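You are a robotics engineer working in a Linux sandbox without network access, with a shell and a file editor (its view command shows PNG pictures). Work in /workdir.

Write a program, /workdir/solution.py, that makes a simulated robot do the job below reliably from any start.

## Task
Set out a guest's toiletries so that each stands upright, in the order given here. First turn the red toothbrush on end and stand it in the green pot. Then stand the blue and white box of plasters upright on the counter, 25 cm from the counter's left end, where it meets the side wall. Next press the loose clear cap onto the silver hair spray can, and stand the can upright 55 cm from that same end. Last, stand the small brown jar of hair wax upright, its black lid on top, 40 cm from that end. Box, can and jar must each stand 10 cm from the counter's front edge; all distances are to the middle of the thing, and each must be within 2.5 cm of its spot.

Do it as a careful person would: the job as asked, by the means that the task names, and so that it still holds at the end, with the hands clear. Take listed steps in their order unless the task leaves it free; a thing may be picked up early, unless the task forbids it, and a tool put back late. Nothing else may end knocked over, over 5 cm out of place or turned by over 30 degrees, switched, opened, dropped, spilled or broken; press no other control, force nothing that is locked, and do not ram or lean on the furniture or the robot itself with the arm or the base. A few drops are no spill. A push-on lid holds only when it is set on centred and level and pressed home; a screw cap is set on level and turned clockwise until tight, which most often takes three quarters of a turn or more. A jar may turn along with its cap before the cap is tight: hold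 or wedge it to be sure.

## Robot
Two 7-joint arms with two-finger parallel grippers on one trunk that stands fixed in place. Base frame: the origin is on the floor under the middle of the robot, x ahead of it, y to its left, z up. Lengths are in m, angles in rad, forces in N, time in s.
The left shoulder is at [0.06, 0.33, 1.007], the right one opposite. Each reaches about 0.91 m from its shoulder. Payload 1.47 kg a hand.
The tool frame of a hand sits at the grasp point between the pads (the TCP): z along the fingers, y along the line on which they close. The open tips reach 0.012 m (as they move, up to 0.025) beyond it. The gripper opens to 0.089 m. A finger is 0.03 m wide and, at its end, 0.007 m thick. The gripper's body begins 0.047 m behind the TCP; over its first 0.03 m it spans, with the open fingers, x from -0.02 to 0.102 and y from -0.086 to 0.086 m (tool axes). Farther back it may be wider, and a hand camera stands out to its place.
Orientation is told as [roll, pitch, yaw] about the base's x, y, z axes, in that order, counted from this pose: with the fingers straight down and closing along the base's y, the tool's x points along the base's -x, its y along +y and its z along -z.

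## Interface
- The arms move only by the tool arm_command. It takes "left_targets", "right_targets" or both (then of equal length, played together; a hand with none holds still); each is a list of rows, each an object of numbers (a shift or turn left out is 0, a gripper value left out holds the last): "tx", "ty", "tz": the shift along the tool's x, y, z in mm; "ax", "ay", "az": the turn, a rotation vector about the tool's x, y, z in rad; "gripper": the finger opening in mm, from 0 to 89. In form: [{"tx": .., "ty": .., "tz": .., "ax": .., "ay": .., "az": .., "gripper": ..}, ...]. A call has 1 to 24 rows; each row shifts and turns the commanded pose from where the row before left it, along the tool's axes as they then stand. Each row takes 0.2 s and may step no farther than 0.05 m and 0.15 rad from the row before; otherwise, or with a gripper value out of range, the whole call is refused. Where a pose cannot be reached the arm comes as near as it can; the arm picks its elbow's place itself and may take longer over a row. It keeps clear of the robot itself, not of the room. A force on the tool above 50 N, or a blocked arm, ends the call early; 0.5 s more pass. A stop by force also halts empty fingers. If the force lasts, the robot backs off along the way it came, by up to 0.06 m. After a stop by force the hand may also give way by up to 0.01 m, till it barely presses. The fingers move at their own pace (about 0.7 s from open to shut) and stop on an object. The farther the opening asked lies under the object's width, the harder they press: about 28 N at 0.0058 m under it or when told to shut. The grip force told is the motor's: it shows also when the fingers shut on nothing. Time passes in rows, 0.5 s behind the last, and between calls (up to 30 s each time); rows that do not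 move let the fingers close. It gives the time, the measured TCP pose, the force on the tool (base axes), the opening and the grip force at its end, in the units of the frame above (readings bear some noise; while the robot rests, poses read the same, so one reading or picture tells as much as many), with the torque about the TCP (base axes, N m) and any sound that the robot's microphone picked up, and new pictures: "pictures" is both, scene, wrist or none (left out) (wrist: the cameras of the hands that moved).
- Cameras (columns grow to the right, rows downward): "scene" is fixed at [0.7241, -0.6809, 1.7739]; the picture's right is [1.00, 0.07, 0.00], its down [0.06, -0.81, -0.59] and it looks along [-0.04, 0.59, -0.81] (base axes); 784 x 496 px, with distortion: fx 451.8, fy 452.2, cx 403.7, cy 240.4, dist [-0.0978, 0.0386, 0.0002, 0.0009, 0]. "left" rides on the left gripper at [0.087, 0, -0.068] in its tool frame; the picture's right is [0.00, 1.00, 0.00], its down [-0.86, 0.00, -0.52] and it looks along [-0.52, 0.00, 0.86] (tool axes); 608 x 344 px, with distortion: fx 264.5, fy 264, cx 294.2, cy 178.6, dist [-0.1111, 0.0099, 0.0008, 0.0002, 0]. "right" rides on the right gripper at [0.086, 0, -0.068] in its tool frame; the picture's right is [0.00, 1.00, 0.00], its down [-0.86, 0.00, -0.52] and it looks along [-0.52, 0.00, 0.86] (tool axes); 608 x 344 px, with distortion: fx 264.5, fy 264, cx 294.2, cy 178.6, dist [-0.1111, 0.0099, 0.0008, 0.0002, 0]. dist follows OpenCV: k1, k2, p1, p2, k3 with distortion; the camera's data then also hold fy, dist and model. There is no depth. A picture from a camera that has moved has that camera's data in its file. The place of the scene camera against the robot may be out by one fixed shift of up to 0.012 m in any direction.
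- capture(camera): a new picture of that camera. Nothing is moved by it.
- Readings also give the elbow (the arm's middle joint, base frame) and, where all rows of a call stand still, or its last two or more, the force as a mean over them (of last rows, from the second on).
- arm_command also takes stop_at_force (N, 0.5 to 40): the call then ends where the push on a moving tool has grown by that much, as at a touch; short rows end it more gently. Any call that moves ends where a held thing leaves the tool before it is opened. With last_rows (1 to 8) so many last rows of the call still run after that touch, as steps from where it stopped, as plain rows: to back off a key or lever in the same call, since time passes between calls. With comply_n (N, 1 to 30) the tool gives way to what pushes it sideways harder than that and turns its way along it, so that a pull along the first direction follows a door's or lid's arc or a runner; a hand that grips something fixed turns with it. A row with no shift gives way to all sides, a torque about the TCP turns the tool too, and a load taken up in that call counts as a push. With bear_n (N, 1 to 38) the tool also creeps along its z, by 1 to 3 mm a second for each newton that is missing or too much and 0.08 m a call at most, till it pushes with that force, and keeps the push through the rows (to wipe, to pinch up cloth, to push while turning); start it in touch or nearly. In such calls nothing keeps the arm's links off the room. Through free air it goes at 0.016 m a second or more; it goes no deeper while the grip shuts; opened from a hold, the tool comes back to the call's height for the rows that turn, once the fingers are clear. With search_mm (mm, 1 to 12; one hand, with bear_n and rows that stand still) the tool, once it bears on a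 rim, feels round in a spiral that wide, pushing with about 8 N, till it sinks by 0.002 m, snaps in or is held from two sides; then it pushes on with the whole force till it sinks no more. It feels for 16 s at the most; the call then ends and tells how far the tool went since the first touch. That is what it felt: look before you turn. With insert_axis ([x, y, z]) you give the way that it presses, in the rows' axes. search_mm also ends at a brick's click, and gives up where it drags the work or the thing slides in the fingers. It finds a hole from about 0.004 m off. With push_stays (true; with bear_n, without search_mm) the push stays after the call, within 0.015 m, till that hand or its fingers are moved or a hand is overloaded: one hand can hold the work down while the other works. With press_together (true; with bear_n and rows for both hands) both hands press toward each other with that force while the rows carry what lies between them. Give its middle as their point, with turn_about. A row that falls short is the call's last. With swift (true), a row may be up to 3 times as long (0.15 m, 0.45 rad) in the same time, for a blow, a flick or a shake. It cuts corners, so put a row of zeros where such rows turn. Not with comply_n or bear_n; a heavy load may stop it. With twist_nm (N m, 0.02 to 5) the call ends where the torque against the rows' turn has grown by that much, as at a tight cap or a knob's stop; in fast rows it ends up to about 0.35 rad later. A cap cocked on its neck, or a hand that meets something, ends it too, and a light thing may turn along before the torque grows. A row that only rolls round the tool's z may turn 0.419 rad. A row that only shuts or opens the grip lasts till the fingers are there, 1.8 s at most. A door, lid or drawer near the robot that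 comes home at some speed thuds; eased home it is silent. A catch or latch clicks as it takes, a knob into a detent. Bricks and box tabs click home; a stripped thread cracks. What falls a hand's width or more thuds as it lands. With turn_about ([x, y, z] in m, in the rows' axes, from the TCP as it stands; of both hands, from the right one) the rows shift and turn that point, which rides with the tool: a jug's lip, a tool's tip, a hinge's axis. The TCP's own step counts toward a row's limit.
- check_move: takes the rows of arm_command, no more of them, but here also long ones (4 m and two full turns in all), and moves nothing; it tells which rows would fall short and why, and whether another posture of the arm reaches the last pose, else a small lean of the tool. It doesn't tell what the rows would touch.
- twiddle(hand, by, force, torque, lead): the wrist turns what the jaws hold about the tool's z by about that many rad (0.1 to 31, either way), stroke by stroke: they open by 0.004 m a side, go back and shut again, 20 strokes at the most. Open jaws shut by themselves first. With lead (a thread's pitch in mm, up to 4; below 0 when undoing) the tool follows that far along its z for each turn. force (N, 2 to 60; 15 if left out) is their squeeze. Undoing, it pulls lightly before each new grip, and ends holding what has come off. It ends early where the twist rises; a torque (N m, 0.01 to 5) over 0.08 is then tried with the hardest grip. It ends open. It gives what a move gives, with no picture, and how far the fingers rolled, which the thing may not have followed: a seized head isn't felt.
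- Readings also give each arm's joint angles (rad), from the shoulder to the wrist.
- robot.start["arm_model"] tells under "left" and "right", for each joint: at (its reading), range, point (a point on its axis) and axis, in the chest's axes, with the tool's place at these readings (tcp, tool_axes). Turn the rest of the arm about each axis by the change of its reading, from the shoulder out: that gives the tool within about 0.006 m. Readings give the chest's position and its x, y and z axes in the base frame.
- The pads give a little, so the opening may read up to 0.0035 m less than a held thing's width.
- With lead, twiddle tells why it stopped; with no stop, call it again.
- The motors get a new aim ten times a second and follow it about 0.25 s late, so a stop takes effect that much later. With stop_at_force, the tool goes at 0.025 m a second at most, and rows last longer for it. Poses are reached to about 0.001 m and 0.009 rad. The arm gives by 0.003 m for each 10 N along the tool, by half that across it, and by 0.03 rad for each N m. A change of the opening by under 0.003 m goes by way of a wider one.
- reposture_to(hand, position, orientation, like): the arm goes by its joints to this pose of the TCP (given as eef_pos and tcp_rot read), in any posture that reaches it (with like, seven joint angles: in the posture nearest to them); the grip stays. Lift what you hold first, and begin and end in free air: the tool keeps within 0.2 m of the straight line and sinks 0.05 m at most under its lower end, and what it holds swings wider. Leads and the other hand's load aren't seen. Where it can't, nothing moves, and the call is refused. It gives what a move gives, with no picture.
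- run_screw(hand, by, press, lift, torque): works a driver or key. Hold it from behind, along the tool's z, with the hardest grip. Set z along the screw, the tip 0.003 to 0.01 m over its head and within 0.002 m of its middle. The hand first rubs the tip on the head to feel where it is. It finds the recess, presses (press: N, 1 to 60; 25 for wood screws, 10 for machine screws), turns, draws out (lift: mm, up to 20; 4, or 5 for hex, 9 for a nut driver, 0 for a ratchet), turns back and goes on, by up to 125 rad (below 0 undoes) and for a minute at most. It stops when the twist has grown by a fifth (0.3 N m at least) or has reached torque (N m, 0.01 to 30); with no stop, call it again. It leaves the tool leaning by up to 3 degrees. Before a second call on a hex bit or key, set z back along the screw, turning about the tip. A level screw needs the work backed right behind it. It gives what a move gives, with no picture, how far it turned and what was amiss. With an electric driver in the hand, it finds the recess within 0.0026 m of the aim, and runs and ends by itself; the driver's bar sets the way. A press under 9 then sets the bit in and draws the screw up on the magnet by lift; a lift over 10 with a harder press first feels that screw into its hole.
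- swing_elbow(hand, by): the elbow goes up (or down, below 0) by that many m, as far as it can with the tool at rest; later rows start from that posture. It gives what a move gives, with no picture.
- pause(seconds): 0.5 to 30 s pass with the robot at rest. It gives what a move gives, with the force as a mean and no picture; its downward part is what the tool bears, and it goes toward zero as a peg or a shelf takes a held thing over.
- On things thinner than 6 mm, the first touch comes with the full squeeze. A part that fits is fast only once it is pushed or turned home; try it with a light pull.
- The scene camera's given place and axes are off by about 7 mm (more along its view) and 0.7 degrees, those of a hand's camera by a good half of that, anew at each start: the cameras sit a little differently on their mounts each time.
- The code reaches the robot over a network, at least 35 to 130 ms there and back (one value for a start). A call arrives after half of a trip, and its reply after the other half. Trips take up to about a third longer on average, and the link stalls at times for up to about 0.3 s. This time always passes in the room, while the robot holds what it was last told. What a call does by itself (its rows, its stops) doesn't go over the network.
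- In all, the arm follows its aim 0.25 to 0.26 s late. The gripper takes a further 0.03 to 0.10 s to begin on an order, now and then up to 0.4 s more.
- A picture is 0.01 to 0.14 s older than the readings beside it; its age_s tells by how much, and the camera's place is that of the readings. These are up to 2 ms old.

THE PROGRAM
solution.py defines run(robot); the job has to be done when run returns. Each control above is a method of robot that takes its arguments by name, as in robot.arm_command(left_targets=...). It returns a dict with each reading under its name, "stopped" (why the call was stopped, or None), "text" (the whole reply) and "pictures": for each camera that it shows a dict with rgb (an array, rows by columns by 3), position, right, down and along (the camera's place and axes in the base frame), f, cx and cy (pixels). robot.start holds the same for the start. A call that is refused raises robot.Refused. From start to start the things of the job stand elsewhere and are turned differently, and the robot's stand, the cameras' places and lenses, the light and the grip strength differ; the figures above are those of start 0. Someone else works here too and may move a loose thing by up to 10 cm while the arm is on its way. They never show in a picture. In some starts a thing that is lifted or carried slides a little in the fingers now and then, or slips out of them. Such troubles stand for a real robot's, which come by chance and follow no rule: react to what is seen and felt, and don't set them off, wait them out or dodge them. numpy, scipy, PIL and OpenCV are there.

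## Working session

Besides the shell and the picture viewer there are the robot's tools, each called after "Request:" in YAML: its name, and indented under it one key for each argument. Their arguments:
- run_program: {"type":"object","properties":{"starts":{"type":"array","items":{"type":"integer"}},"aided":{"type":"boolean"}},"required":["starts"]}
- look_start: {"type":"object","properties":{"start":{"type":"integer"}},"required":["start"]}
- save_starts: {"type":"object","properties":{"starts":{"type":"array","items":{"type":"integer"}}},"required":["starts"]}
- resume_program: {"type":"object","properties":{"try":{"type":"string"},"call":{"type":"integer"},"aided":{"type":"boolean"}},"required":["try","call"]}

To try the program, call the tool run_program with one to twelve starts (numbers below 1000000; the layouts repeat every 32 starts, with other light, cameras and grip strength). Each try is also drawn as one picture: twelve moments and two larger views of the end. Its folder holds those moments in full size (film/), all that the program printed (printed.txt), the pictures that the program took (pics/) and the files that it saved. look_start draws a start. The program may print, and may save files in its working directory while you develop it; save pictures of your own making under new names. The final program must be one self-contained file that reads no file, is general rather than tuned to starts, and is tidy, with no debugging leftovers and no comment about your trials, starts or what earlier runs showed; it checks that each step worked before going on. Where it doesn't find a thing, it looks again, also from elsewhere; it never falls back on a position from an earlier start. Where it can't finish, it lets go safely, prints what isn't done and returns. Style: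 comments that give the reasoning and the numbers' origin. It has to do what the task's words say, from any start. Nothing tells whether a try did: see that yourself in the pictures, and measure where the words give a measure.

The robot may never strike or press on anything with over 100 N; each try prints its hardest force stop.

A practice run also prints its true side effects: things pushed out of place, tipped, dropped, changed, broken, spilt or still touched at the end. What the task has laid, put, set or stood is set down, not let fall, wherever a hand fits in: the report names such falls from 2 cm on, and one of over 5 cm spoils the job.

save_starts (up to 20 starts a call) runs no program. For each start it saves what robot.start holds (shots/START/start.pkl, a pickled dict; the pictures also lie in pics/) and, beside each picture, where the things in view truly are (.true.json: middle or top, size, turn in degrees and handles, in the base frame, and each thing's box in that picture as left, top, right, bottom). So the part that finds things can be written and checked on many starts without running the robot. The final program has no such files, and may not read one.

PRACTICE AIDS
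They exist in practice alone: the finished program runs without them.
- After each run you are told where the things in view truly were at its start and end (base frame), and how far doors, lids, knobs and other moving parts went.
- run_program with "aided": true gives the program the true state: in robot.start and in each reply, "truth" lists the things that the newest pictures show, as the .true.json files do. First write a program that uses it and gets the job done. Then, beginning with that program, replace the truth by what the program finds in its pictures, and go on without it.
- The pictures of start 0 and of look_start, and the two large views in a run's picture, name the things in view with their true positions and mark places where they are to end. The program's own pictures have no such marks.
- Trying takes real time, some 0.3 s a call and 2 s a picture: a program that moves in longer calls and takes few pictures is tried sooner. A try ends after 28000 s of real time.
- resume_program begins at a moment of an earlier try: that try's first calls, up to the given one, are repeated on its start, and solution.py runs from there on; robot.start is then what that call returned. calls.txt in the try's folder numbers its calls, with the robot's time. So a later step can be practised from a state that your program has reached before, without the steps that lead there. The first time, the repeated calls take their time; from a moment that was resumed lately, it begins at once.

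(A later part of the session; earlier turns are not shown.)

```bash
cd /workdir/dev; cat parts/60_job.py
```

```text
# ---------------------------------------------------------------------------
# The job
# ---------------------------------------------------------------------------

ATTEMPTS = 10       # for each step
ON_SPOT = 0.018     # of the task's 0.025, the rest is left for the cameras' error
TOUCH = 2.5         # well over the force reading's noise of 0.5
PRESS = 16          # the cap snaps on at 10 to 13; from about 17 on, the pads slide on it


@dataclass
class Goal:
    """Where a held thing is to go. poses(held) gives the hand's end poses and their costs."""
    place: np.ndarray
    poses: object
    rise: float = LIFT      # the way ends this far above, and the rest is felt for
    into: tuple = ()        # the thing that it goes into or onto


class NoWay(Trouble):
    def __init__(self, name, goal):
        super().__init__(f"neither hand can bring the {name} to its place")
        self.name, self.goal = name, goal


class Job:
    def __init__(self, robot):
        self.world = World(robot)
        self.things = self.world.things
        self.cap_holds = False
        self.cap_in_doubt = False       # it has been lost from sight, and may be upside down

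    # --- Goals -------------------------------------------------------------

    def spot(self, name):
        return self.world.counter.place(FROM_EDGE, FROM_WALL[name])

    def onto_spot(self, name):
        """The task's spot or, if something stands close by, a place as near to it as may be."""
        shifts = np.vstack([[0, 0], 0.013 * turn(2, np.arange(8) * np.pi / 4)[:, :2, 0]])

        def poses(held):
            ends = holding_poses(held, self.spot(name) + shifts)
            cost = np.repeat(300 * np.hypot(*shifts.T), len(HEADINGS))
            # The box looks best with its face to the front.
            return ends, cost + (name == "box") * 0.5 * np.abs(np.cos(ends[:, HEADING] - self.world.counter.yaw))
        return Goal(self.spot(name), poses)

    def aside(self, name, near=None, away=(), any_way_up=False):
        """A place with room all round, off the task's spots and well away from some other
        places, as near as may be to where the thing is or to a given place."""
        from_edge, from_wall = lattice(np.arange(0.08, 0.27, 0.03), np.arange(0.12, 1.05, 0.03)).T
        beside_sink = (from_edge < 0.18) | (from_wall < 0.55)
        places = self.world.counter.place(from_edge[beside_sink], from_wall[beside_sink])
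        taken = [thing.centre[:2] for other, thing in self.things.items() if other != name]
        taken += [self.spot(other) for other in FROM_WALL]
        wanted = [0.16 if "brush" in (name, other) else 0.11 for other in self.things if other != name]
        wanted += [0.11] * len(FROM_WALL) + [0.2] * len(away)
        lack = np.clip(wanted - np.linalg.norm(places[:, None] - [*taken, *away], axis=2), 0, None)
        if near is None:
            near = self.holder(name).pose[:2] if self.holder(name) else self.things[name].centre[:2]
        cost = 5 * np.linalg.norm(places - near, axis=1) + 60 * lack.max(1)
        best = np.argsort(cost)[:8]
        leans = (0, *LYING, np.pi) if any_way_up else (0,)
        # The brush cannot stand, and no hand turns a thing over in one go.
        if name == "brush" or self.upside_down(name):
            leans = LYING

        def poses(held):
            ends = np.vstack([holding_poses(held, places[best], lean=lean) for lean in leans])
            return ends, np.repeat(np.add.outer(np.abs(leans), cost[best]), len(HEADINGS)) + np.abs(ends[:, TILT])
        return Goal(places[best[0]], poses)

    def into_pot(self):
        """Let go upright, the brush would fall against the rim and its foot skid across the pot.
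        So it is set in leaning by 0.17 rad, which brings it within 3 mm of the rim."""
        def poses(held):
            ends = []
            for lean in (-0.17, 0.17):
                leaning = holding_poses(held, self.things["pot"].centre[:2], COUNTER_Z + POT_FLOOR, lean)
                # Its foot stands 7 mm off the pot's middle, and its own middle 16 mm farther out.
                leaning[:, :2] += 0.023 * unit((tool_axes(leaning) @ held.up)[:, :2])
                ends.append(leaning)
            ends = np.vstack(ends)
            return ends, np.abs(ends[:, TILT])
        # Its foot passes 25 mm over the rim, which allows for a slide in the fingers.
        return Goal(self.things["pot"].centre[:2], poses, 2 * HALF["pot"][2] - POT_FLOOR + 0.025, ("pot",))

    def onto_can(self):
        def poses(held):
            ends = holding_poses(held, self.things["can"].centre[:2], COUNTER_Z + CAP_SEAT)
            return ends, np.zeros(len(ends))
        return Goal(self.things["can"].centre[:2], poses, 2 * HALF["can"][2] - CAP_SEAT + 0.025, ("can",))

    # --- Taking hold -------------------------------------------------------

    def upside_down(self, name):
        return name in self.things and self.things[name].up[2] < -0.7

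    def holder(self, name):
        return next((hand for hand in self.world.hands if hand.held and hand.held.name == name), None)

    def plan_pick(self, hand, name, goal, without):
        """The best grasp from which the thing can go on to its goal, and the route to above it."""
        thing, world = self.things[name], self.world
        grasps = grasps_of(thing, goal.into)
        gap = grasps[0].opening
        poses = np.array([grasp.pose for grasp in grasps])
        top = thing.centre[2] + thing.depth()
        rise = np.maximum(0.05, top + HOVER + lowest_tip(poses[:, TILT], gap) - poses[:, Z])
        descent = subdivide(np.stack([raised(poses, rise), poses], 1), 0.02, 1)
        cost = tightness(world.scene(hand, without, near=(name,)).hand_clearance(descent, gap), begins_tight=False)
        cost += [grasp.cost for grasp in grasps]
        ways = plan_travel(world.scene(hand, without), hand, raised(poses, rise), cost, gap, poses[:, None])
        best, tried = (np.inf, None, None), set()
        for total, i, route, joints in ways:
            kind = tuple(np.round(poses[i, HEADING:] * [1, 20, 20]))     # like grasps fare alike
            if kind in tried:
                continue
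            tried.add(kind)
            grasp = replace(grasps[i], pose=raised(route[-1], -rise[i]))
            carry = plan_carry(world.scene(hand, (name, *without), reserve=True), hand, joints, grasp.pose,
                               grasp.held, grasp.width, *goal.poses(grasp.held), goal.rise, goal.into)
            if carry and total + carry[0] < best[0]:
                best = total + carry[0], grasp, route
            if len(tried) >= (4 if best[1] else 24):
                break
        return best[1:]

    def expect(self, thing, within):
        """Raise unless a thing was seen where it was, and that close."""
        if thing.name in self.world.missing:
            raise Trouble(f"the {thing.name} is not where it was")
        now = self.things[thing.name]
        if np.linalg.norm(now.centre - thing.centre) > within or np.trace(now.axes.T @ thing.axes) < 2.9:
            raise Trouble(f"the {thing.name} has moved")
        return now

    def choose(self, name, goal, without=()):
        """Hand, grasp and route to take a thing to its goal, were some others not there; or None."""
        # The hand on whose side the thing and its goal lie gets the first try.
        for hand in self.world.hands[::1 if self.things[name].centre[Y] + goal.place[Y] > -0.1 else -1]:
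            self.world.stand_by(self.world.other(hand))
            if hand.twisted:
                self.world.overhead(hand, np.clip(hand.pose[Y], -0.34, 0.2))
            grasp, route = self.plan_pick(hand, name, goal, without)
            if grasp:
                return hand, grasp, route
        return None

    def make_way(self, name, goal):
        """No hand can take a thing to its goal: move it or a neighbour aside, or bring the two closer."""
        if name == "brush":
            goal = self.aside(name)
            if self.choose(name, goal):
                return self.put(name, goal)
        ends = np.array([self.things[name].centre[:2], goal.place])
        for other in [other for other in self.things if other not in (name, "brush", "pot", *goal.into)]:
            close = np.linalg.norm(ends - self.things[other].centre[:2], axis=1).min() < 0.2
            if close and self.choose(name, goal, without=(other,)):
                steps = len(self.steps_left())
                self.put(other, self.aside(other, away=ends))
                if len(self.steps_left()) > steps:
                    # The neighbour is to go back to its spot next, so this one has to leave first.
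                    self.put(name, self.aside(name))
                return None
        if np.linalg.norm(ends[0] - ends[1]) > 0.2 or "can" not in goal.into:
            return self.put(name, self.aside(name, near=goal.place))
        return self.put("can", self.aside("can", near=self.spot("capped can"), away=ends[1:]))

    def pick(self, name, goal):
        self.empty_hands()
        world, thing = self.world, self.things[name]
        choice = self.choose(name, goal)
        if choice is None:
            raise NoWay(name, goal)
        hand, grasp, route = choice

        hand.grip(grasp.opening)
        known = dict(self.things)
        if route[-2, Z] > route[-1, Z] + 0.04:
            self.go(hand, route[1:-1])
            world.look(hand)
            for other in known.values():
                self.expect(other, 0.02)
            route = route[-2:]
        self.go(hand, route[1:])
        world.look(hand, name)
        for other in known.values():
            self.expect(other, 0.02)

        # The grasp follows what the close look tells.
        now = self.things[name]
        swing = now.axes @ thing.axes.T
        pose = grasp.pose.copy()
        pose[:3] = now.centre + swing @ (pose[:3] - thing.centre)
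        pose[HEADING] += np.arctan2(swing[1, 0], swing[0, 0])
        hover = raised(pose, hand.pose[Z] - pose[Z])
        self.go(hand, [hover])
        if name == "cap" and self.cap_in_doubt and now.upright:
            self.feel_for_top(hand, now)
            hand.grip(grasp.opening)
        try:
            self.close_on(hand, now, pose, grasp)
        except Trouble:
            hand.grip(grasp.opening)
            hand.move([hover], 0.02)
            raise
        return hand

    def feel_for_top(self, hand, cap):
        """The clear cap looks the same either way up, so the shut tips feel whether they go into it."""
        hover, inside = hand.pose, hand.pose.copy()
        inside[:3] = cap.centre - tip_reach(0) * tool_axes(hover)[:, 2]
        inside[Z] = cap.centre[Z] + cap.half[Z] + lowest_tip(hover[TILT], 0) - 0.008
        hand.grip(0)
        self.go(hand, [raised(inside, 0.02)], 0.01)
        closed = hand.feel(inside, TOUCH)
        self.go(hand, [raised(inside, 0.02), hover], 0.01)
        if not closed:
            self.things["cap"] = replace(cap, axes=cap.axes @ turn(1, np.pi))
            raise Trouble("the cap stands upside down")
        self.cap_in_doubt = False

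    def close_on(self, hand, thing, pose, grasp):
        if hand.feel(raised(pose, 0.003), 4, 0.01):
            self.world.missing.add(thing.name)
            raise Trouble(f"the hand met something on its way down to the {thing.name}")
        self.world.track(self.world.view(hand), thing.name)
        self.expect(thing, 0.008)
        if thing.name == "brush":
            # Tips that are 3 mm up ride over the thin neck, so they feel for the counter and
            # keep in light touch with it (0.5 mm makes under 2 N).
            hand.grip(grasp.width + 0.007)
            hand.feel(raised(pose, -0.008), 2, 0.002)
            hand.move([raised(hand.pose, -0.0005)])
        else:
            hand.move([pose])
        hand.grip(0)
        # The pads give by up to 3.5 mm.
        if not max(grasp.width - 0.007, 0.003) < hand.gap < grasp.width + 0.008:
            self.world.missing.add(thing.name)
            raise Trouble(f"the fingers missed the {thing.name}")
        held = grasp.held.moved(pose[:3], tool_axes(pose)).seen_from(*hand.measured())
        held.centre[1] = grasp.held.centre[1]       # the fingers centre it
        hand.held, hand.width = held, hand.gap
        del self.things[thing.name]

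    # --- Carrying and setting down -----------------------------------------

    def go(self, hand, route, *steps, **options):
        stopped = hand.move(route, *steps, **options)
        self.check_hold(hand)
        if stopped:
            raise Trouble(f"the {hand.side} arm was stopped: {stopped}")

    def check_hold(self, hand):
        """Raise if the fingers have closed up, as the held thing is gone then."""
        if hand.held and hand.gap < 0.6 * hand.width:
            name = hand.held.name
            self.let_go(hand)
            self.world.missing.add(name)
            raise Trouble(f"the {name} slipped out of the fingers")

    def carry(self, hand, goal):
        """Bring the held thing over its goal, allowing for slides in the fingers and for things
        that were moved meanwhile. Returns the end pose, which then lies straight below."""
        world = self.world
        for _ in range(5):
            world.stand_by(world.other(hand))
            plan = plan_carry(world.scene(hand), hand, hand.joints, hand.pose, hand.held, hand.width,
                              *goal.poses(hand.held), goal.rise, goal.into)
            if plan is None:
                raise Trouble(f"no way to carry the {hand.held.name}")
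            _, route, end = plan
            chosen = np.argmin(np.abs(wrap(goal.poses(hand.held)[0] - end)).sum(1))
            known = dict(self.things)
            self.go(hand, route[1:2], 0.015)
            self.go(hand, route[2:-1], 0.02, 0.1)
            # A thing that has slid down in the fingers meets what is under it early.
            if hand.feel(route[-1], 6, 0.02):
                self.go(hand, [raised(hand.pose, LIFT)], 0.015)
            self.check_hold(hand)
            views = world.look(hand, *goal.into)
            if world.missing.intersection(goal.into):
                raise Trouble(f"the {goal.into[0]} is not where it was")
            if goal.into:
                # The hand's own camera sees the cap well, but the thin brush only edge on.
                hand.held = fit_in_hand(views[:1 + (hand.held.name == "brush")], hand.held, hand.measured())
            change = wrap(goal.poses(hand.held)[0][chosen] - end)
            shifted = max(np.linalg.norm(self.things[name].centre - known[name].centre) for name in known)
            if np.linalg.norm(change[:2]) < 0.008 and abs(change[TILT]) < 0.06 and shifted < 0.015:
                end = end + change
                self.go(hand, [raised(end, hand.pose[Z] - end[Z])], 0.003, 0.03)
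                return end
        raise Trouble(f"the {hand.held.name} does not come to rest over its place")

    def let_go(self, hand):
        """Open the fingers and draw back. The thing is taken to be where it was held."""
        thing = hand.held.moved(*hand.measured())
        hand.grip(hand.width + 0.025)
        hand.held = None
        self.things[thing.name] = thing
        self.world.slant.pop(thing.name, None)
        return thing

    def set_down(self, hand, end, goal):
        """Lower the held thing until it rests, let go, and withdraw."""
        touched = hand.feel(raised(end, -0.03), TOUCH)
        self.check_hold(hand)
        for name in goal.into:
            # The last chance to see that it was moved meanwhile.
            centre = self.things[name].centre
            self.world.track(self.world.view(self.world.other(hand)), name)
            touched &= name not in self.world.missing and np.linalg.norm(self.things[name].centre - centre) < 0.015
        if not touched or hand.pose[Z] > end[Z] + 0.03:
            hand.move([raised(end, goal.rise)], 0.015)
            raise Trouble(f"the {hand.held.name} did not come down on its place")
        away = withdrawn(hand.pose, hand.held)
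        thing = self.let_go(hand)
        self.go(hand, [away], 0.02)
        return thing

    def put(self, name, goal):
        """Move a thing to a goal on the counter, and see that it rests there."""
        hand = self.holder(name) or self.pick(name, goal)
        thing = self.set_down(hand, self.carry(hand, goal), goal)
        self.things[name] = settled(thing)
        self.world.look(hand, name)

    # --- The steps ---------------------------------------------------------

    def pot_brush(self):
        goal = self.into_pot()
        hand = self.holder("brush") or self.pick("brush", goal)
        self.set_down(hand, self.carry(hand, goal), goal)
        self.see_into_pot(hand)

    def see_into_pot(self, hand):
        """The red handle in the pot shows only from above."""
        world, pot = self.world, self.things["pot"].centre
        world.stand_by(world.other(hand))
        world.overhead(hand, pot[1], world.counter.measure(pot)[0])
        view = world.view(hand)
        world.track(view, "pot")
        world.find([view], ["brush"])

    def stand(self, name):
        for other in [other for other in ("can", "capped can", "cap", "jar", "box") if other in self.things]:
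            balls = self.things[other].balls()
            room = (standing(name, self.spot(name)).distance(balls[:, :3].T) - balls[:, 3]).min()
            if other != name and not self.holder(name) and room < -0.004:
                self.put(other, self.aside(other))
        self.put(name, self.aside(name) if self.upside_down(name) else self.onto_spot(name))

    def cap_can(self):
        for name in ("can", "cap", "capped can"):
            if name in self.things and not self.things[name].upright:
                return self.put(name, self.aside(name))
        if "capped can" in self.things:
            # The cap has come down on the can, or the can has fallen, so it may be loose.
            return self.press_home(self.pick("capped can", self.onto_spot("capped can")))
        goal = self.onto_can()
        hand = self.holder("cap") or self.pick("cap", goal)
        end = self.carry(hand, goal)
        touched = hand.feel(raised(end, -0.025), 3)
        self.check_hold(hand)
        # The cap first meets the can 2 mm above its seat. Far higher up, it is on the dome or the button.
        if not touched or hand.pose[Z] > end[Z] + 0.015:
            self.go(hand, [raised(end, goal.rise)], 0.01)
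            raise Trouble("the cap did not go onto the can")
        tool = hand.measured()
        hand.held = standing("capped can", hand.held.moved(*tool).centre).seen_from(*tool)
        del self.things["can"]
        return self.press_home(hand)

    def press_home(self, hand):
        """Press the cap down and try it: it is home if the can's weight of 1.6 N comes up with it."""
        can = standing("can", hand.held.moved(*hand.measured()).centre)
        hand.feel(raised(hand.pose, -0.022), PRESS, 0.001)
        self.check_hold(hand)
        position, axes = hand.measured()
        hand.held = standing("capped can", can.centre).seen_from(position, axes)
        self.go(hand, [raised(hand.pose, position[Z] + LIFT - hand.pose[Z])], 0.005)
        self.cap_holds = hand.load() > 0.9
        if not self.cap_holds:
            cap = standing("cap", can.centre).moved(CAP_SEAT * UP, np.eye(3))
            hand.held, self.things["can"] = cap.seen_from(position, axes), can
            self.go(hand, [raised(hand.pose, self.onto_can().rise - LIFT)], 0.01)
            raise Trouble("the cap does not hold on the can")

    def stands(self, name):
        thing = self.things.get(name)
        return (thing is not None and thing.upright and name not in self.world.missing
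                and np.linalg.norm(thing.centre[:2] - self.spot(name)) < ON_SPOT)

    def steps_left(self):
        steps = [("stand the toothbrush in the pot", self.world.potted, self.pot_brush),
                 ("stand the box on its spot", self.stands("box"), lambda: self.stand("box")),
                 ("press the cap onto the can", self.cap_holds, self.cap_can),
                 ("stand the can on its spot", self.stands("capped can"), lambda: self.stand("capped can")),
                 ("stand the jar on its spot", self.stands("jar"), lambda: self.stand("jar"))]
        return [(what, action) for what, done, action in steps if not done]

    def empty_hands(self):
        """Put down whatever is held: close by if there is a way, else straight below."""
        for hand in self.world.hands:
            try:
                if hand.held:
                    self.put(hand.held.name, self.aside(hand.held.name, any_way_up=True))
            except Trouble:
                if hand.held:
                    hand.feel(raised(hand.pose, COUNTER_Z - hand.pose[Z]), TOUCH)
                    self.world.missing.add(self.let_go(hand).name)
                    hand.move([raised(hand.pose, 0.06)], 0.02)

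    def last_look(self):
        """With both hands clear above the counter, check everything once more."""
        world, (left, right) = self.world, self.world.hands
        self.see_into_pot(right)
        world.stand_by(right)
        world.overhead(left, self.spot("jar")[1])
        view = world.view(left)
        world.missing |= {"box", "capped can", "jar"} - world.track(view)

    def run(self):
        world, attempts = self.world, {}
        world.survey()
        checked = False
        while True:
            if world.missing:
                self.empty_hands()
                self.cap_holds &= "capped can" not in world.missing
                self.cap_in_doubt |= bool(world.missing & {"cap", "capped can"})
                world.find_missing()
            steps = self.steps_left()
            if checked and not steps:
                return
            what, action = steps[0] if steps else ("check the result", self.last_look)
            attempts[what] = attempts.get(what, 0) + 1
            if attempts[what] > ATTEMPTS:
                raise Stuck(f"too many attempts to {what}")
            try:
                try:
                    action()
                except NoWay as blocked:
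                    self.make_way(blocked.name, blocked.goal)
            except Trouble as trouble:
                print(f"Starting anew, as {trouble}.")
                # What fails twice with one grasp is tried with a fresh one.
                if attempts[what] % 2 == 0:
                    self.empty_hands()
            checked = not steps and not world.missing


def run(robot):
    job = Job(robot)
    try:
        job.run()
        print("Done: the toothbrush stands in the pot, and box, capped can and jar stand on their spots.")
    except (Stuck, robot.Refused) as reason:
        job.empty_hands()
        print(f"Stopped: {reason}. Not done: {'; '.join(what for what, _ in job.steps_left())}.")
```

```bash
cd /workdir/dev; cat parts/10_geometry.py parts/20_arm.py
```

```text
"""Set out a guest's toiletries: toothbrush, box of plasters, hair spray, hair wax."""
from dataclasses import dataclass, replace
from itertools import product

import cv2
import numpy as np
from scipy.spatial.transform import Rotation

# ---------------------------------------------------------------------------
# The job and the things (metres, radians, newtons; base frame)
# ---------------------------------------------------------------------------

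# The spots, from the task.
FROM_EDGE = 0.10
FROM_WALL = {"box": 0.25, "capped can": 0.55, "jar": 0.40}

COUNTER_Z = 0.816                   # height of the counter top
UP = np.array([0.0, 0.0, 1.0])
LYING = (-np.pi / 2, np.pi / 2)     # turns that lay a standing thing down

# Half sizes along each thing's own axes; its z points up when it stands as it should.
HALF = {
    "brush": (0.007, 0.007, 0.095),
    "handle": (0.007, 0.007, 0.095),    # the brush again, as it is known while its head is in the hand
    "pot": (0.039, 0.039, 0.050),
    "box": (0.036, 0.013, 0.0525),
    "can": (0.023, 0.023, 0.1025),      # with the spray button
    "capped can": (0.026, 0.026, 0.1055),
    "cap": (0.026, 0.026, 0.030),
    "jar": (0.028, 0.028, 0.036),       # with the lid
}
POT_FLOOR = 0.006     # thickness of the pot's bottom
CAP_SEAT = 0.151      # height of the cap's rim over the can's foot once it is home


def unit(v):
    return v / np.maximum(np.linalg.norm(v, axis=-1, keepdims=True), 1e-12)


def wrap(angle):
    return (angle + np.pi) % (2 * np.pi) - np.pi


def turn(axis, angle):
    """Rotation matrices about the x (0), y (1) or z (2) axis, for any shape of angle."""
    angle = np.asarray(angle, float)
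    i, j = (axis + 1) % 3, (axis + 2) % 3
    out = np.zeros(angle.shape + (3, 3))
    out[..., axis, axis] = 1
    out[..., i, i] = out[..., j, j] = np.cos(angle)
    out[..., j, i] = np.sin(angle)
    out[..., i, j] = -np.sin(angle)
    return out


def apply(rot, v):
    return (rot @ np.asarray(v, float)[..., None])[..., 0]


def transposed(rot):
    return np.swapaxes(rot, -1, -2)


# A hand's pose is [x, y, z, heading, tilt, roll]. With the fingers straight down, the
# heading is the side on which the camera rides. A tilt swings the fingers toward the
# heading and leaves the closing line level; a roll leans the hand along that line.
X, Y, Z, HEADING, TILT, ROLL = range(6)


def tool_axes(pose):
    pose = np.asarray(pose, float)
    return (turn(2, pose[..., HEADING]) @ turn(0, pose[..., ROLL]) @ turn(1, -pose[..., TILT])
            @ np.diag([1.0, -1.0, -1.0]))


def pose_from(position, axes, heading_near):
    """The inverse of tool_axes; of the equal headings, the one nearest to heading_near."""
    heading, roll, pitch = Rotation.from_matrix(axes @ np.diag([1.0, -1.0, -1.0])).as_euler("ZXY")
    return np.r_[position, heading_near + wrap(heading - heading_near), -pitch, roll]


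def lattice(*ranges):
    return np.stack(np.meshgrid(*ranges, indexing="ij"), -1).reshape(-1, len(ranges))


def raised(pose, by):
    return pose + np.multiply.outer(by, [0, 0, 1, 0, 0, 0])


@dataclass
class Thing:
    """A thing's middle and axes: in the base frame or, while it is held, in the tool's."""
    name: str
    centre: np.ndarray
    axes: np.ndarray

    @property
    def half(self):
        return np.array(HALF[self.name])

    @property
    def up(self):
        return self.axes[:, 2]

    @property
    def upright(self):
        return self.up[2] > 0.95

    def moved(self, position, axes):
        return replace(self, centre=position + axes @ self.centre, axes=axes @ self.axes)

    def seen_from(self, position, axes):
        return replace(self, centre=axes.T @ (self.centre - position), axes=axes.T @ self.axes)

    def depth(self):
        """How far the lowest point lies under the middle."""
        down = np.abs(self.axes[2])
        if self.name == "box":
            return down @ self.half
        return np.hypot(down[0], down[1]) * self.half[0] + down[2] * self.half[2]

    def distance(self, points):
        """Signed distance of points (3, ...) from the thing, taken as a block or a cylinder."""
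        local = np.tensordot(self.axes.T.astype(points.dtype), points, 1)
        x, y, z = (np.abs(row - shift) for row, shift in zip(local, (self.centre @ self.axes).tolist()))
        a, b, c = HALF[self.name]
        if self.name == "box":
            return block_distance(block_distance(x - a, y - b), z - c)
        return block_distance(np.sqrt(x * x + y * y) - a, z - c)

    def balls(self):
        """Balls (x, y, z, radius) that fill the thing, for the clearance while it is carried."""
        a, radius, c = self.half
        along = np.linspace(-1, 1, int(c / 0.015) + 2) * (c - radius)
        across = np.linspace(-1, 1, 4) * (a - radius) if self.name == "box" else [0.0]
        balls = [(x, 0, z, radius) for x in across for z in along]
        if self.name == "box":
            balls += [(x * a, y * radius, z * c, 0) for x, y, z in product((-1, 1), repeat=3)]
        else:
            balls += [(radius * np.cos(k), radius * np.sin(k), z, 0)
                      for k in np.arange(6) * np.pi / 3 for z in (-c, c)]
        balls = np.array(balls)
        return np.c_[self.centre + balls[:, :3] @ self.axes.T, balls[:, 3]]


def block_distance(a, b):
    """Signed distance from a corner, given how far points lie outside its two faces."""
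    return np.where((a > 0) & (b > 0), np.sqrt(a * a + b * b), np.maximum(a, b))


def standing(name, xy, yaw=0.0):
    return Thing(name, np.r_[xy[0], xy[1], COUNTER_Z + HALF[name][2]], turn(2, yaw))


def resting(name, axes):
    """A thing that rests on the counter with these axes, as yet at no place in particular."""
    thing = Thing(name, np.zeros(3), axes)
    return replace(thing, centre=(COUNTER_Z + thing.depth()) * UP)


def settled(thing):
    """A thing that is let go on the counter comes to rest on its lowest side."""
    k = np.argmax(np.abs(thing.axes[2]))
    righting, _ = Rotation.align_vectors([UP], [thing.axes[:, k] * np.sign(thing.axes[2, k])])
    return resting(thing.name, righting.as_matrix() @ thing.axes).moved(thing.centre * [1, 1, 0], np.eye(3))


@dataclass
class Counter:
    """The front left corner of the counter top and the way its depth runs."""
    corner: np.ndarray
    yaw: float

    def place(self, from_edge, from_wall):
        return self.corner + apply(turn(2, self.yaw)[:2, :2], np.stack([from_edge, -from_wall], -1))

    def measure(self, points):
        """Distances of points (2 or 3, ...) from the front edge and from the side wall."""
        x, y = points[0] - float(self.corner[0]), points[1] - float(self.corner[1])
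        cos, sin = float(np.cos(self.yaw)), float(np.sin(self.yaw))
        return cos * x + sin * y, sin * x - cos * y

    def top_distance(self, points):
        """Distance from the top; the margin of 0.03 in front takes in the cupboard handles."""
        from_edge, _ = self.measure(points)
        return block_distance(-0.03 - from_edge, points[2] - COUNTER_Z)

    def room_distance(self, points):
        """Distance from the side wall and from the rows of other things at the back."""
        from_edge, from_wall = self.measure(points)
        height = points[2] - COUNTER_Z
        nearest = from_wall
        # Their front (from the edge), their two ends (from the wall) and their height: nail brush
        # and sponge; scrubbing brush; bottles, soap and tap; the back wall.
        for front, left, right, top in ((0.315, 0.36, 0.58, 0.04), (0.46, 0, 0.58, 0.10),
                                        (0.52, 0, 2.0, 0.32), (0.62, 0, 2.0, 2.0)):
            beside = np.maximum(front - from_edge, np.abs(from_wall - (left + right) / 2) - (right - left) / 2)
            nearest = np.minimum(nearest, block_distance(beside, height - top))
        return nearest


# ---------------------------------------------------------------------------
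# The arms: a model to plan with, and the means to move
# ---------------------------------------------------------------------------

OPEN = 0.089
FINGER_HALF_WIDTH = 0.015
FINGER_BALLS = 16       # the first so many balls of hand_balls are the fingers


def tip_reach(gap):
    """How far the tips reach beyond the TCP; they move on an arc as the fingers shut."""
    return np.interp(gap, [0.0, 0.04, 0.065, OPEN], [0.0245, 0.024, 0.020, 0.012])


def lowest_tip(tilt, gap):
    """How far the lowest corner of the fingers lies under the TCP."""
    return tip_reach(gap) * np.cos(tilt) + FINGER_HALF_WIDTH * np.abs(np.sin(tilt))


def hand_balls(gap):
    """Balls (x, y, z, radius) in the tool frame that cover the hand, measured on the gripper."""
    tip, inner = tip_reach(gap), gap / 2
    knuckle_y, knuckle_z = 0.054 + 0.36 * gap, -0.056 - (0.024 - tip)
    balls = [(x, s * (inner + r), tip - back, r) for s in (-1, 1) for x in (-0.009, 0.009)
             for back, r in ((0.004, 0.005), (0.017, 0.0075), (0.030, 0.0075), (0.043, 0.0075))]
    for s in (-1, 1):
        balls += [(0, s * (knuckle_y - 0.009), knuckle_z, 0.011),
                  (0, s * (knuckle_y + inner) / 2, (knuckle_z + tip - 0.045) / 2, 0.011),
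                  (-0.010, s * 0.040, -0.060, 0.014), (0.018, s * 0.040, -0.060, 0.014),
                  (0.004, s * 0.024, -0.076, 0.029), (0, s * 0.018, -0.108, 0.035),
                  (0, s * 0.016, -0.136, 0.038)]
    balls += [(0, 0, z, 0.044) for z in (-0.17, -0.21, -0.25)]
    balls += [(0.093, 0, -0.080, 0.022), (0.060, 0, -0.108, 0.012)]   # the camera and its strut
    balls += [(-0.038, 0, -0.100, 0.027)]                             # the block opposite it
    return np.array(balls)


class Arm:
    """Kinematics from robot.start["arm_model"], for many postures at once."""

    # The links as balls: between which joints, how far along, how far aside along the elbow's
    # axis, radius. The elbow's housing reaches 0.11 to the side; the rest is a margin.
    LINKS = np.array([(3, 3, 0.0, 0.05, 0.087), (3, 3, 0.0, -0.05, 0.087),
                      (3, 5, 0.3, 0, 0.075), (3, 5, 0.55, 0, 0.065), (3, 5, 0.8, 0, 0.065),
                      (5, 5, 0.0, 0, 0.080), (5, 6, 0.4, 0, 0.055)])

    def __init__(self, model, chest_position, chest_axes):
        chest = np.array(chest_axes).T
        self.zero = np.array(model["at"])
        self.limits = np.array(model["range"])
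        self.points = np.array(model["point"] + [model["tcp"]]) @ chest.T + chest_position
        self.axes = unit(np.array(model["axis"]) @ chest.T)
        self.tool = chest @ np.array(model["tool_axes"]).T
        self.skew = np.array([np.cross(np.eye(3), axis) for axis in self.axes])

    def forward(self, joints):
        """Joint points followed by the TCP, joint axes, and the tool's axes."""
        rot = np.broadcast_to(np.eye(3), (len(joints), 3, 3))
        points, axes = [np.broadcast_to(self.points[0], (len(joints), 3))], []
        for i, skew in enumerate(self.skew):
            angle = (joints[:, i] - self.zero[i])[:, None, None]
            axes.append(rot @ self.axes[i])
            rot = rot @ (np.eye(3) + np.sin(angle) * skew + (1 - np.cos(angle)) * (skew @ skew))
            points.append(points[-1] + rot @ (self.points[i + 1] - self.points[i]))
        return np.stack(points, 1), np.stack(axes, 1), rot @ self.tool

    def link_balls(self, points):
        shoulder, upper, elbow = (points[..., k, :] for k in (0, 2, 3))
        axis = unit(np.cross(upper - shoulder, elbow - upper))
        centres = [points[..., int(a), :] * (1 - along) + points[..., int(b), :] * along + aside * axis
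                   for a, b, along, aside, _ in self.LINKS]
        return np.stack(centres, -2), self.LINKS[:, 4]

    def follow(self, joints, paths):
        """Postures along paths of poses. The robot takes the least joint motion at each step,
        and so does this. Returns postures, joint points and the miss at each step."""
        joints = np.broadcast_to(joints, (len(paths), 7))
        postures, all_points, misses = [], [], []
        points, axes, rot = self.forward(joints)
        for poses in np.swapaxes(paths, 0, 1):
            wanted = tool_axes(poses)
            for last in (False, False, True):
                off = wanted @ transposed(rot)
                error = np.c_[poses[:, :3] - points[:, 7],
                              (off - transposed(off))[:, [2, 0, 1], [1, 2, 0]] / 2]
                if last:
                    break
                jac = np.concatenate([np.cross(axes, points[:, 7:] - points[:, :7]), axes], 2)
                gram = transposed(jac) @ jac + 1e-5 * np.eye(6)
                joints = joints + np.clip((jac @ np.linalg.solve(gram, error[..., None]))[..., 0], -0.5, 0.5)
                points, axes, rot = self.forward(joints)
            postures.append(joints)
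            all_points.append(points)
            misses.append(np.linalg.norm(error * [1, 1, 1, 0.2, 0.2, 0.2], axis=1))
        return np.stack(postures, 1), np.stack(all_points, 1), np.stack(misses, 1)


def subdivide(routes, step, angle):
    """Poses along routes (..., waypoints, 6), in steps no longer than step and angle."""
    pieces = [routes[..., :1, :]]
    for k in range(routes.shape[-2] - 1):
        begin, leg = routes[..., k:k + 1, :], routes[..., k + 1:k + 2, :] - routes[..., k:k + 1, :]
        # The three angles' axes are at right angles or nearly so.
        count = max(np.linalg.norm(leg[..., :3], axis=-1).max() / step,
                    np.linalg.norm(leg[..., 3:], axis=-1).max() / angle)
        count = int(np.ceil(count - 1e-6))
        pieces.append(begin + leg * (np.arange(1, count + 1) / max(count, 1))[:, None])
    return np.concatenate(pieces, -2)


class Hand:
    """One arm of the robot, moved through poses."""

    def __init__(self, robot, side, readings):
        self.robot, self.side, self.readings = robot, side, readings
        self.arm = Arm(robot.start["arm_model"][side], readings["chest position"], readings["chest axes"])
        self.shoulder = self.arm.points[0]
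        self.pose = pose_from(*self.measured(), np.pi)   # the commanded pose, which rows build on
        self.held = None        # the thing between the fingers, in the tool frame
        self.width = 0.0        # the opening at which the fingers took hold of it
        self.mount = None       # the camera's place, once it is calibrated

    def read(self, what):
        return np.array(self.readings[f"{self.side}_{what}"])

    def measured(self):
        """Position and axes of the tool as read."""
        axes = Rotation.from_euler("xyz", self.read("tcp_rot")).as_matrix() @ np.diag([-1.0, 1.0, -1.0])
        return self.read("eef_pos"), axes

    @property
    def joints(self):
        return self.read("joint angles")

    @property
    def gap(self):
        return float(self.read("finger_gap"))

    def balls(self):
        """Centres and radii of balls that cover the arm and the hand as they stand."""
        position, axes = self.measured()
        links, radii = self.arm.link_balls(self.arm.forward(self.joints[None])[0][0])
        hand = hand_balls(self.gap)
        return np.vstack([links, position + hand[:, :3] @ axes.T]), np.r_[radii, hand[:, 3]]

    def take(self, reply):
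        self.readings.update(reply)
        return reply

    def command(self, rows, **options):
        return self.take(self.robot.arm_command(**{f"{self.side}_targets": rows}, **options))

    def move(self, route, step=0.04, angle=0.13, **options):
        """Go through the route's poses. Returns why the robot stopped early, or None."""
        route = np.vstack([self.pose, route])
        path = subdivide(route, step, angle)
        if len(path) == 1:
            return None
        # The arm comes to rest the nearer to its aim the shorter the last rows are.
        if np.linalg.norm(path[-1, :3] - path[-2, :3]) > 0.004:
            path = np.vstack([path[:-1], path[-2] + np.outer([0.6, 0.87, 0.97, 1], path[-1] - path[-2])])
        for first in range(0, len(path) - 1, 24):
            stopped = self.play(path[first:first + 25], **options)
            position, axes = self.measured()
            line = subdivide(path[first:first + 25], 0.0002, 0.005)
            nearest = line[np.argmin(np.linalg.norm(line[:, :3] - position, axis=1)
                                     + 0.02 * np.linalg.norm(tool_axes(line) - axes, axis=(1, 2)))]
            reached = pose_from(position, axes, nearest[HEADING])
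            if stopped:
                # After a touch that was asked for, the robot's commanded pose lies on the rows'
                # line, as far along as the tool got. After any other stop it is the measured one.
                self.pose = nearest if "as much as was asked" in stopped else reached
                if "left the tool" in stopped:
                    self.grip(0)    # the opening then tells whether anything is still held
                return stopped.split(";")[0]
            # Under a push of 16 N the arm may give by 15 mm; more means that the pose is out of reach.
            if np.linalg.norm((reached - self.pose) * [1, 1, 1, 0.2, 0.2, 0.2]) > 0.025:
                self.play(subdivide(np.array([self.pose, reached]), 0.04, 0.13)[:25])
                return "the arm fell short"
        return None

    def play(self, path, **options):
        """One call's worth of poses, the first of them the commanded pose as it stands."""
        axes = tool_axes(path)
        shifts = apply(transposed(axes[:-1]), np.diff(path[:, :3], axis=0)) * 1000
        turns = Rotation.from_matrix(transposed(axes[:-1]) @ axes[1:]).as_rotvec()
        rows = [dict(zip(("tx", "ty", "tz", "ax", "ay", "az"), row)) for row in np.c_[shifts, turns].tolist()]
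        self.pose = path[-1]
        return self.command(rows, **options)["stopped"]

    def usual_posture(self):
        """Joints 1 and 3 drift apart as the arm works, and its elbow then swings out, on the left
        toward the wall. The wrist may get bent the other way, in which it reaches less."""
        joints = self.joints
        joints[[0, 2]] = (joints[0] + joints[2]) / 2 + np.array([-0.15, 0.15])
        if joints[5] < 0:
            joints[4:] = wrap(joints[4] + np.pi), -joints[5], wrap(joints[6] + np.pi)
        return joints

    @property
    def twisted(self):
        return np.abs(self.usual_posture() - self.joints).max() > 0.3

    def straighten(self):
        """Come back to the same pose in the usual posture."""
        try:
            self.take(self.robot.reposture_to(hand=self.side, position=self.read("eef_pos").tolist(),
                                              orientation=self.read("tcp_rot").tolist(),
                                              like=self.usual_posture().tolist()))
        except self.robot.Refused:
            return
        self.pose = pose_from(*self.measured(), self.pose[HEADING])

    def feel(self, pose, force, step=0.004):
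        """Go slowly toward a pose until the tool meets something. True if it did."""
        stopped = self.move([pose], step, stop_at_force=force)
        return stopped is not None and "force" in stopped

    def grip(self, gap):
        self.command([{"gripper": float(np.clip(gap, 0, OPEN)) * 1000}])

    def load(self):
        """The weight that the hand bears, as the mean over a second."""
        return -self.take(self.robot.pause(seconds=1.0))[f"{self.side}_mean force"][Z]
```

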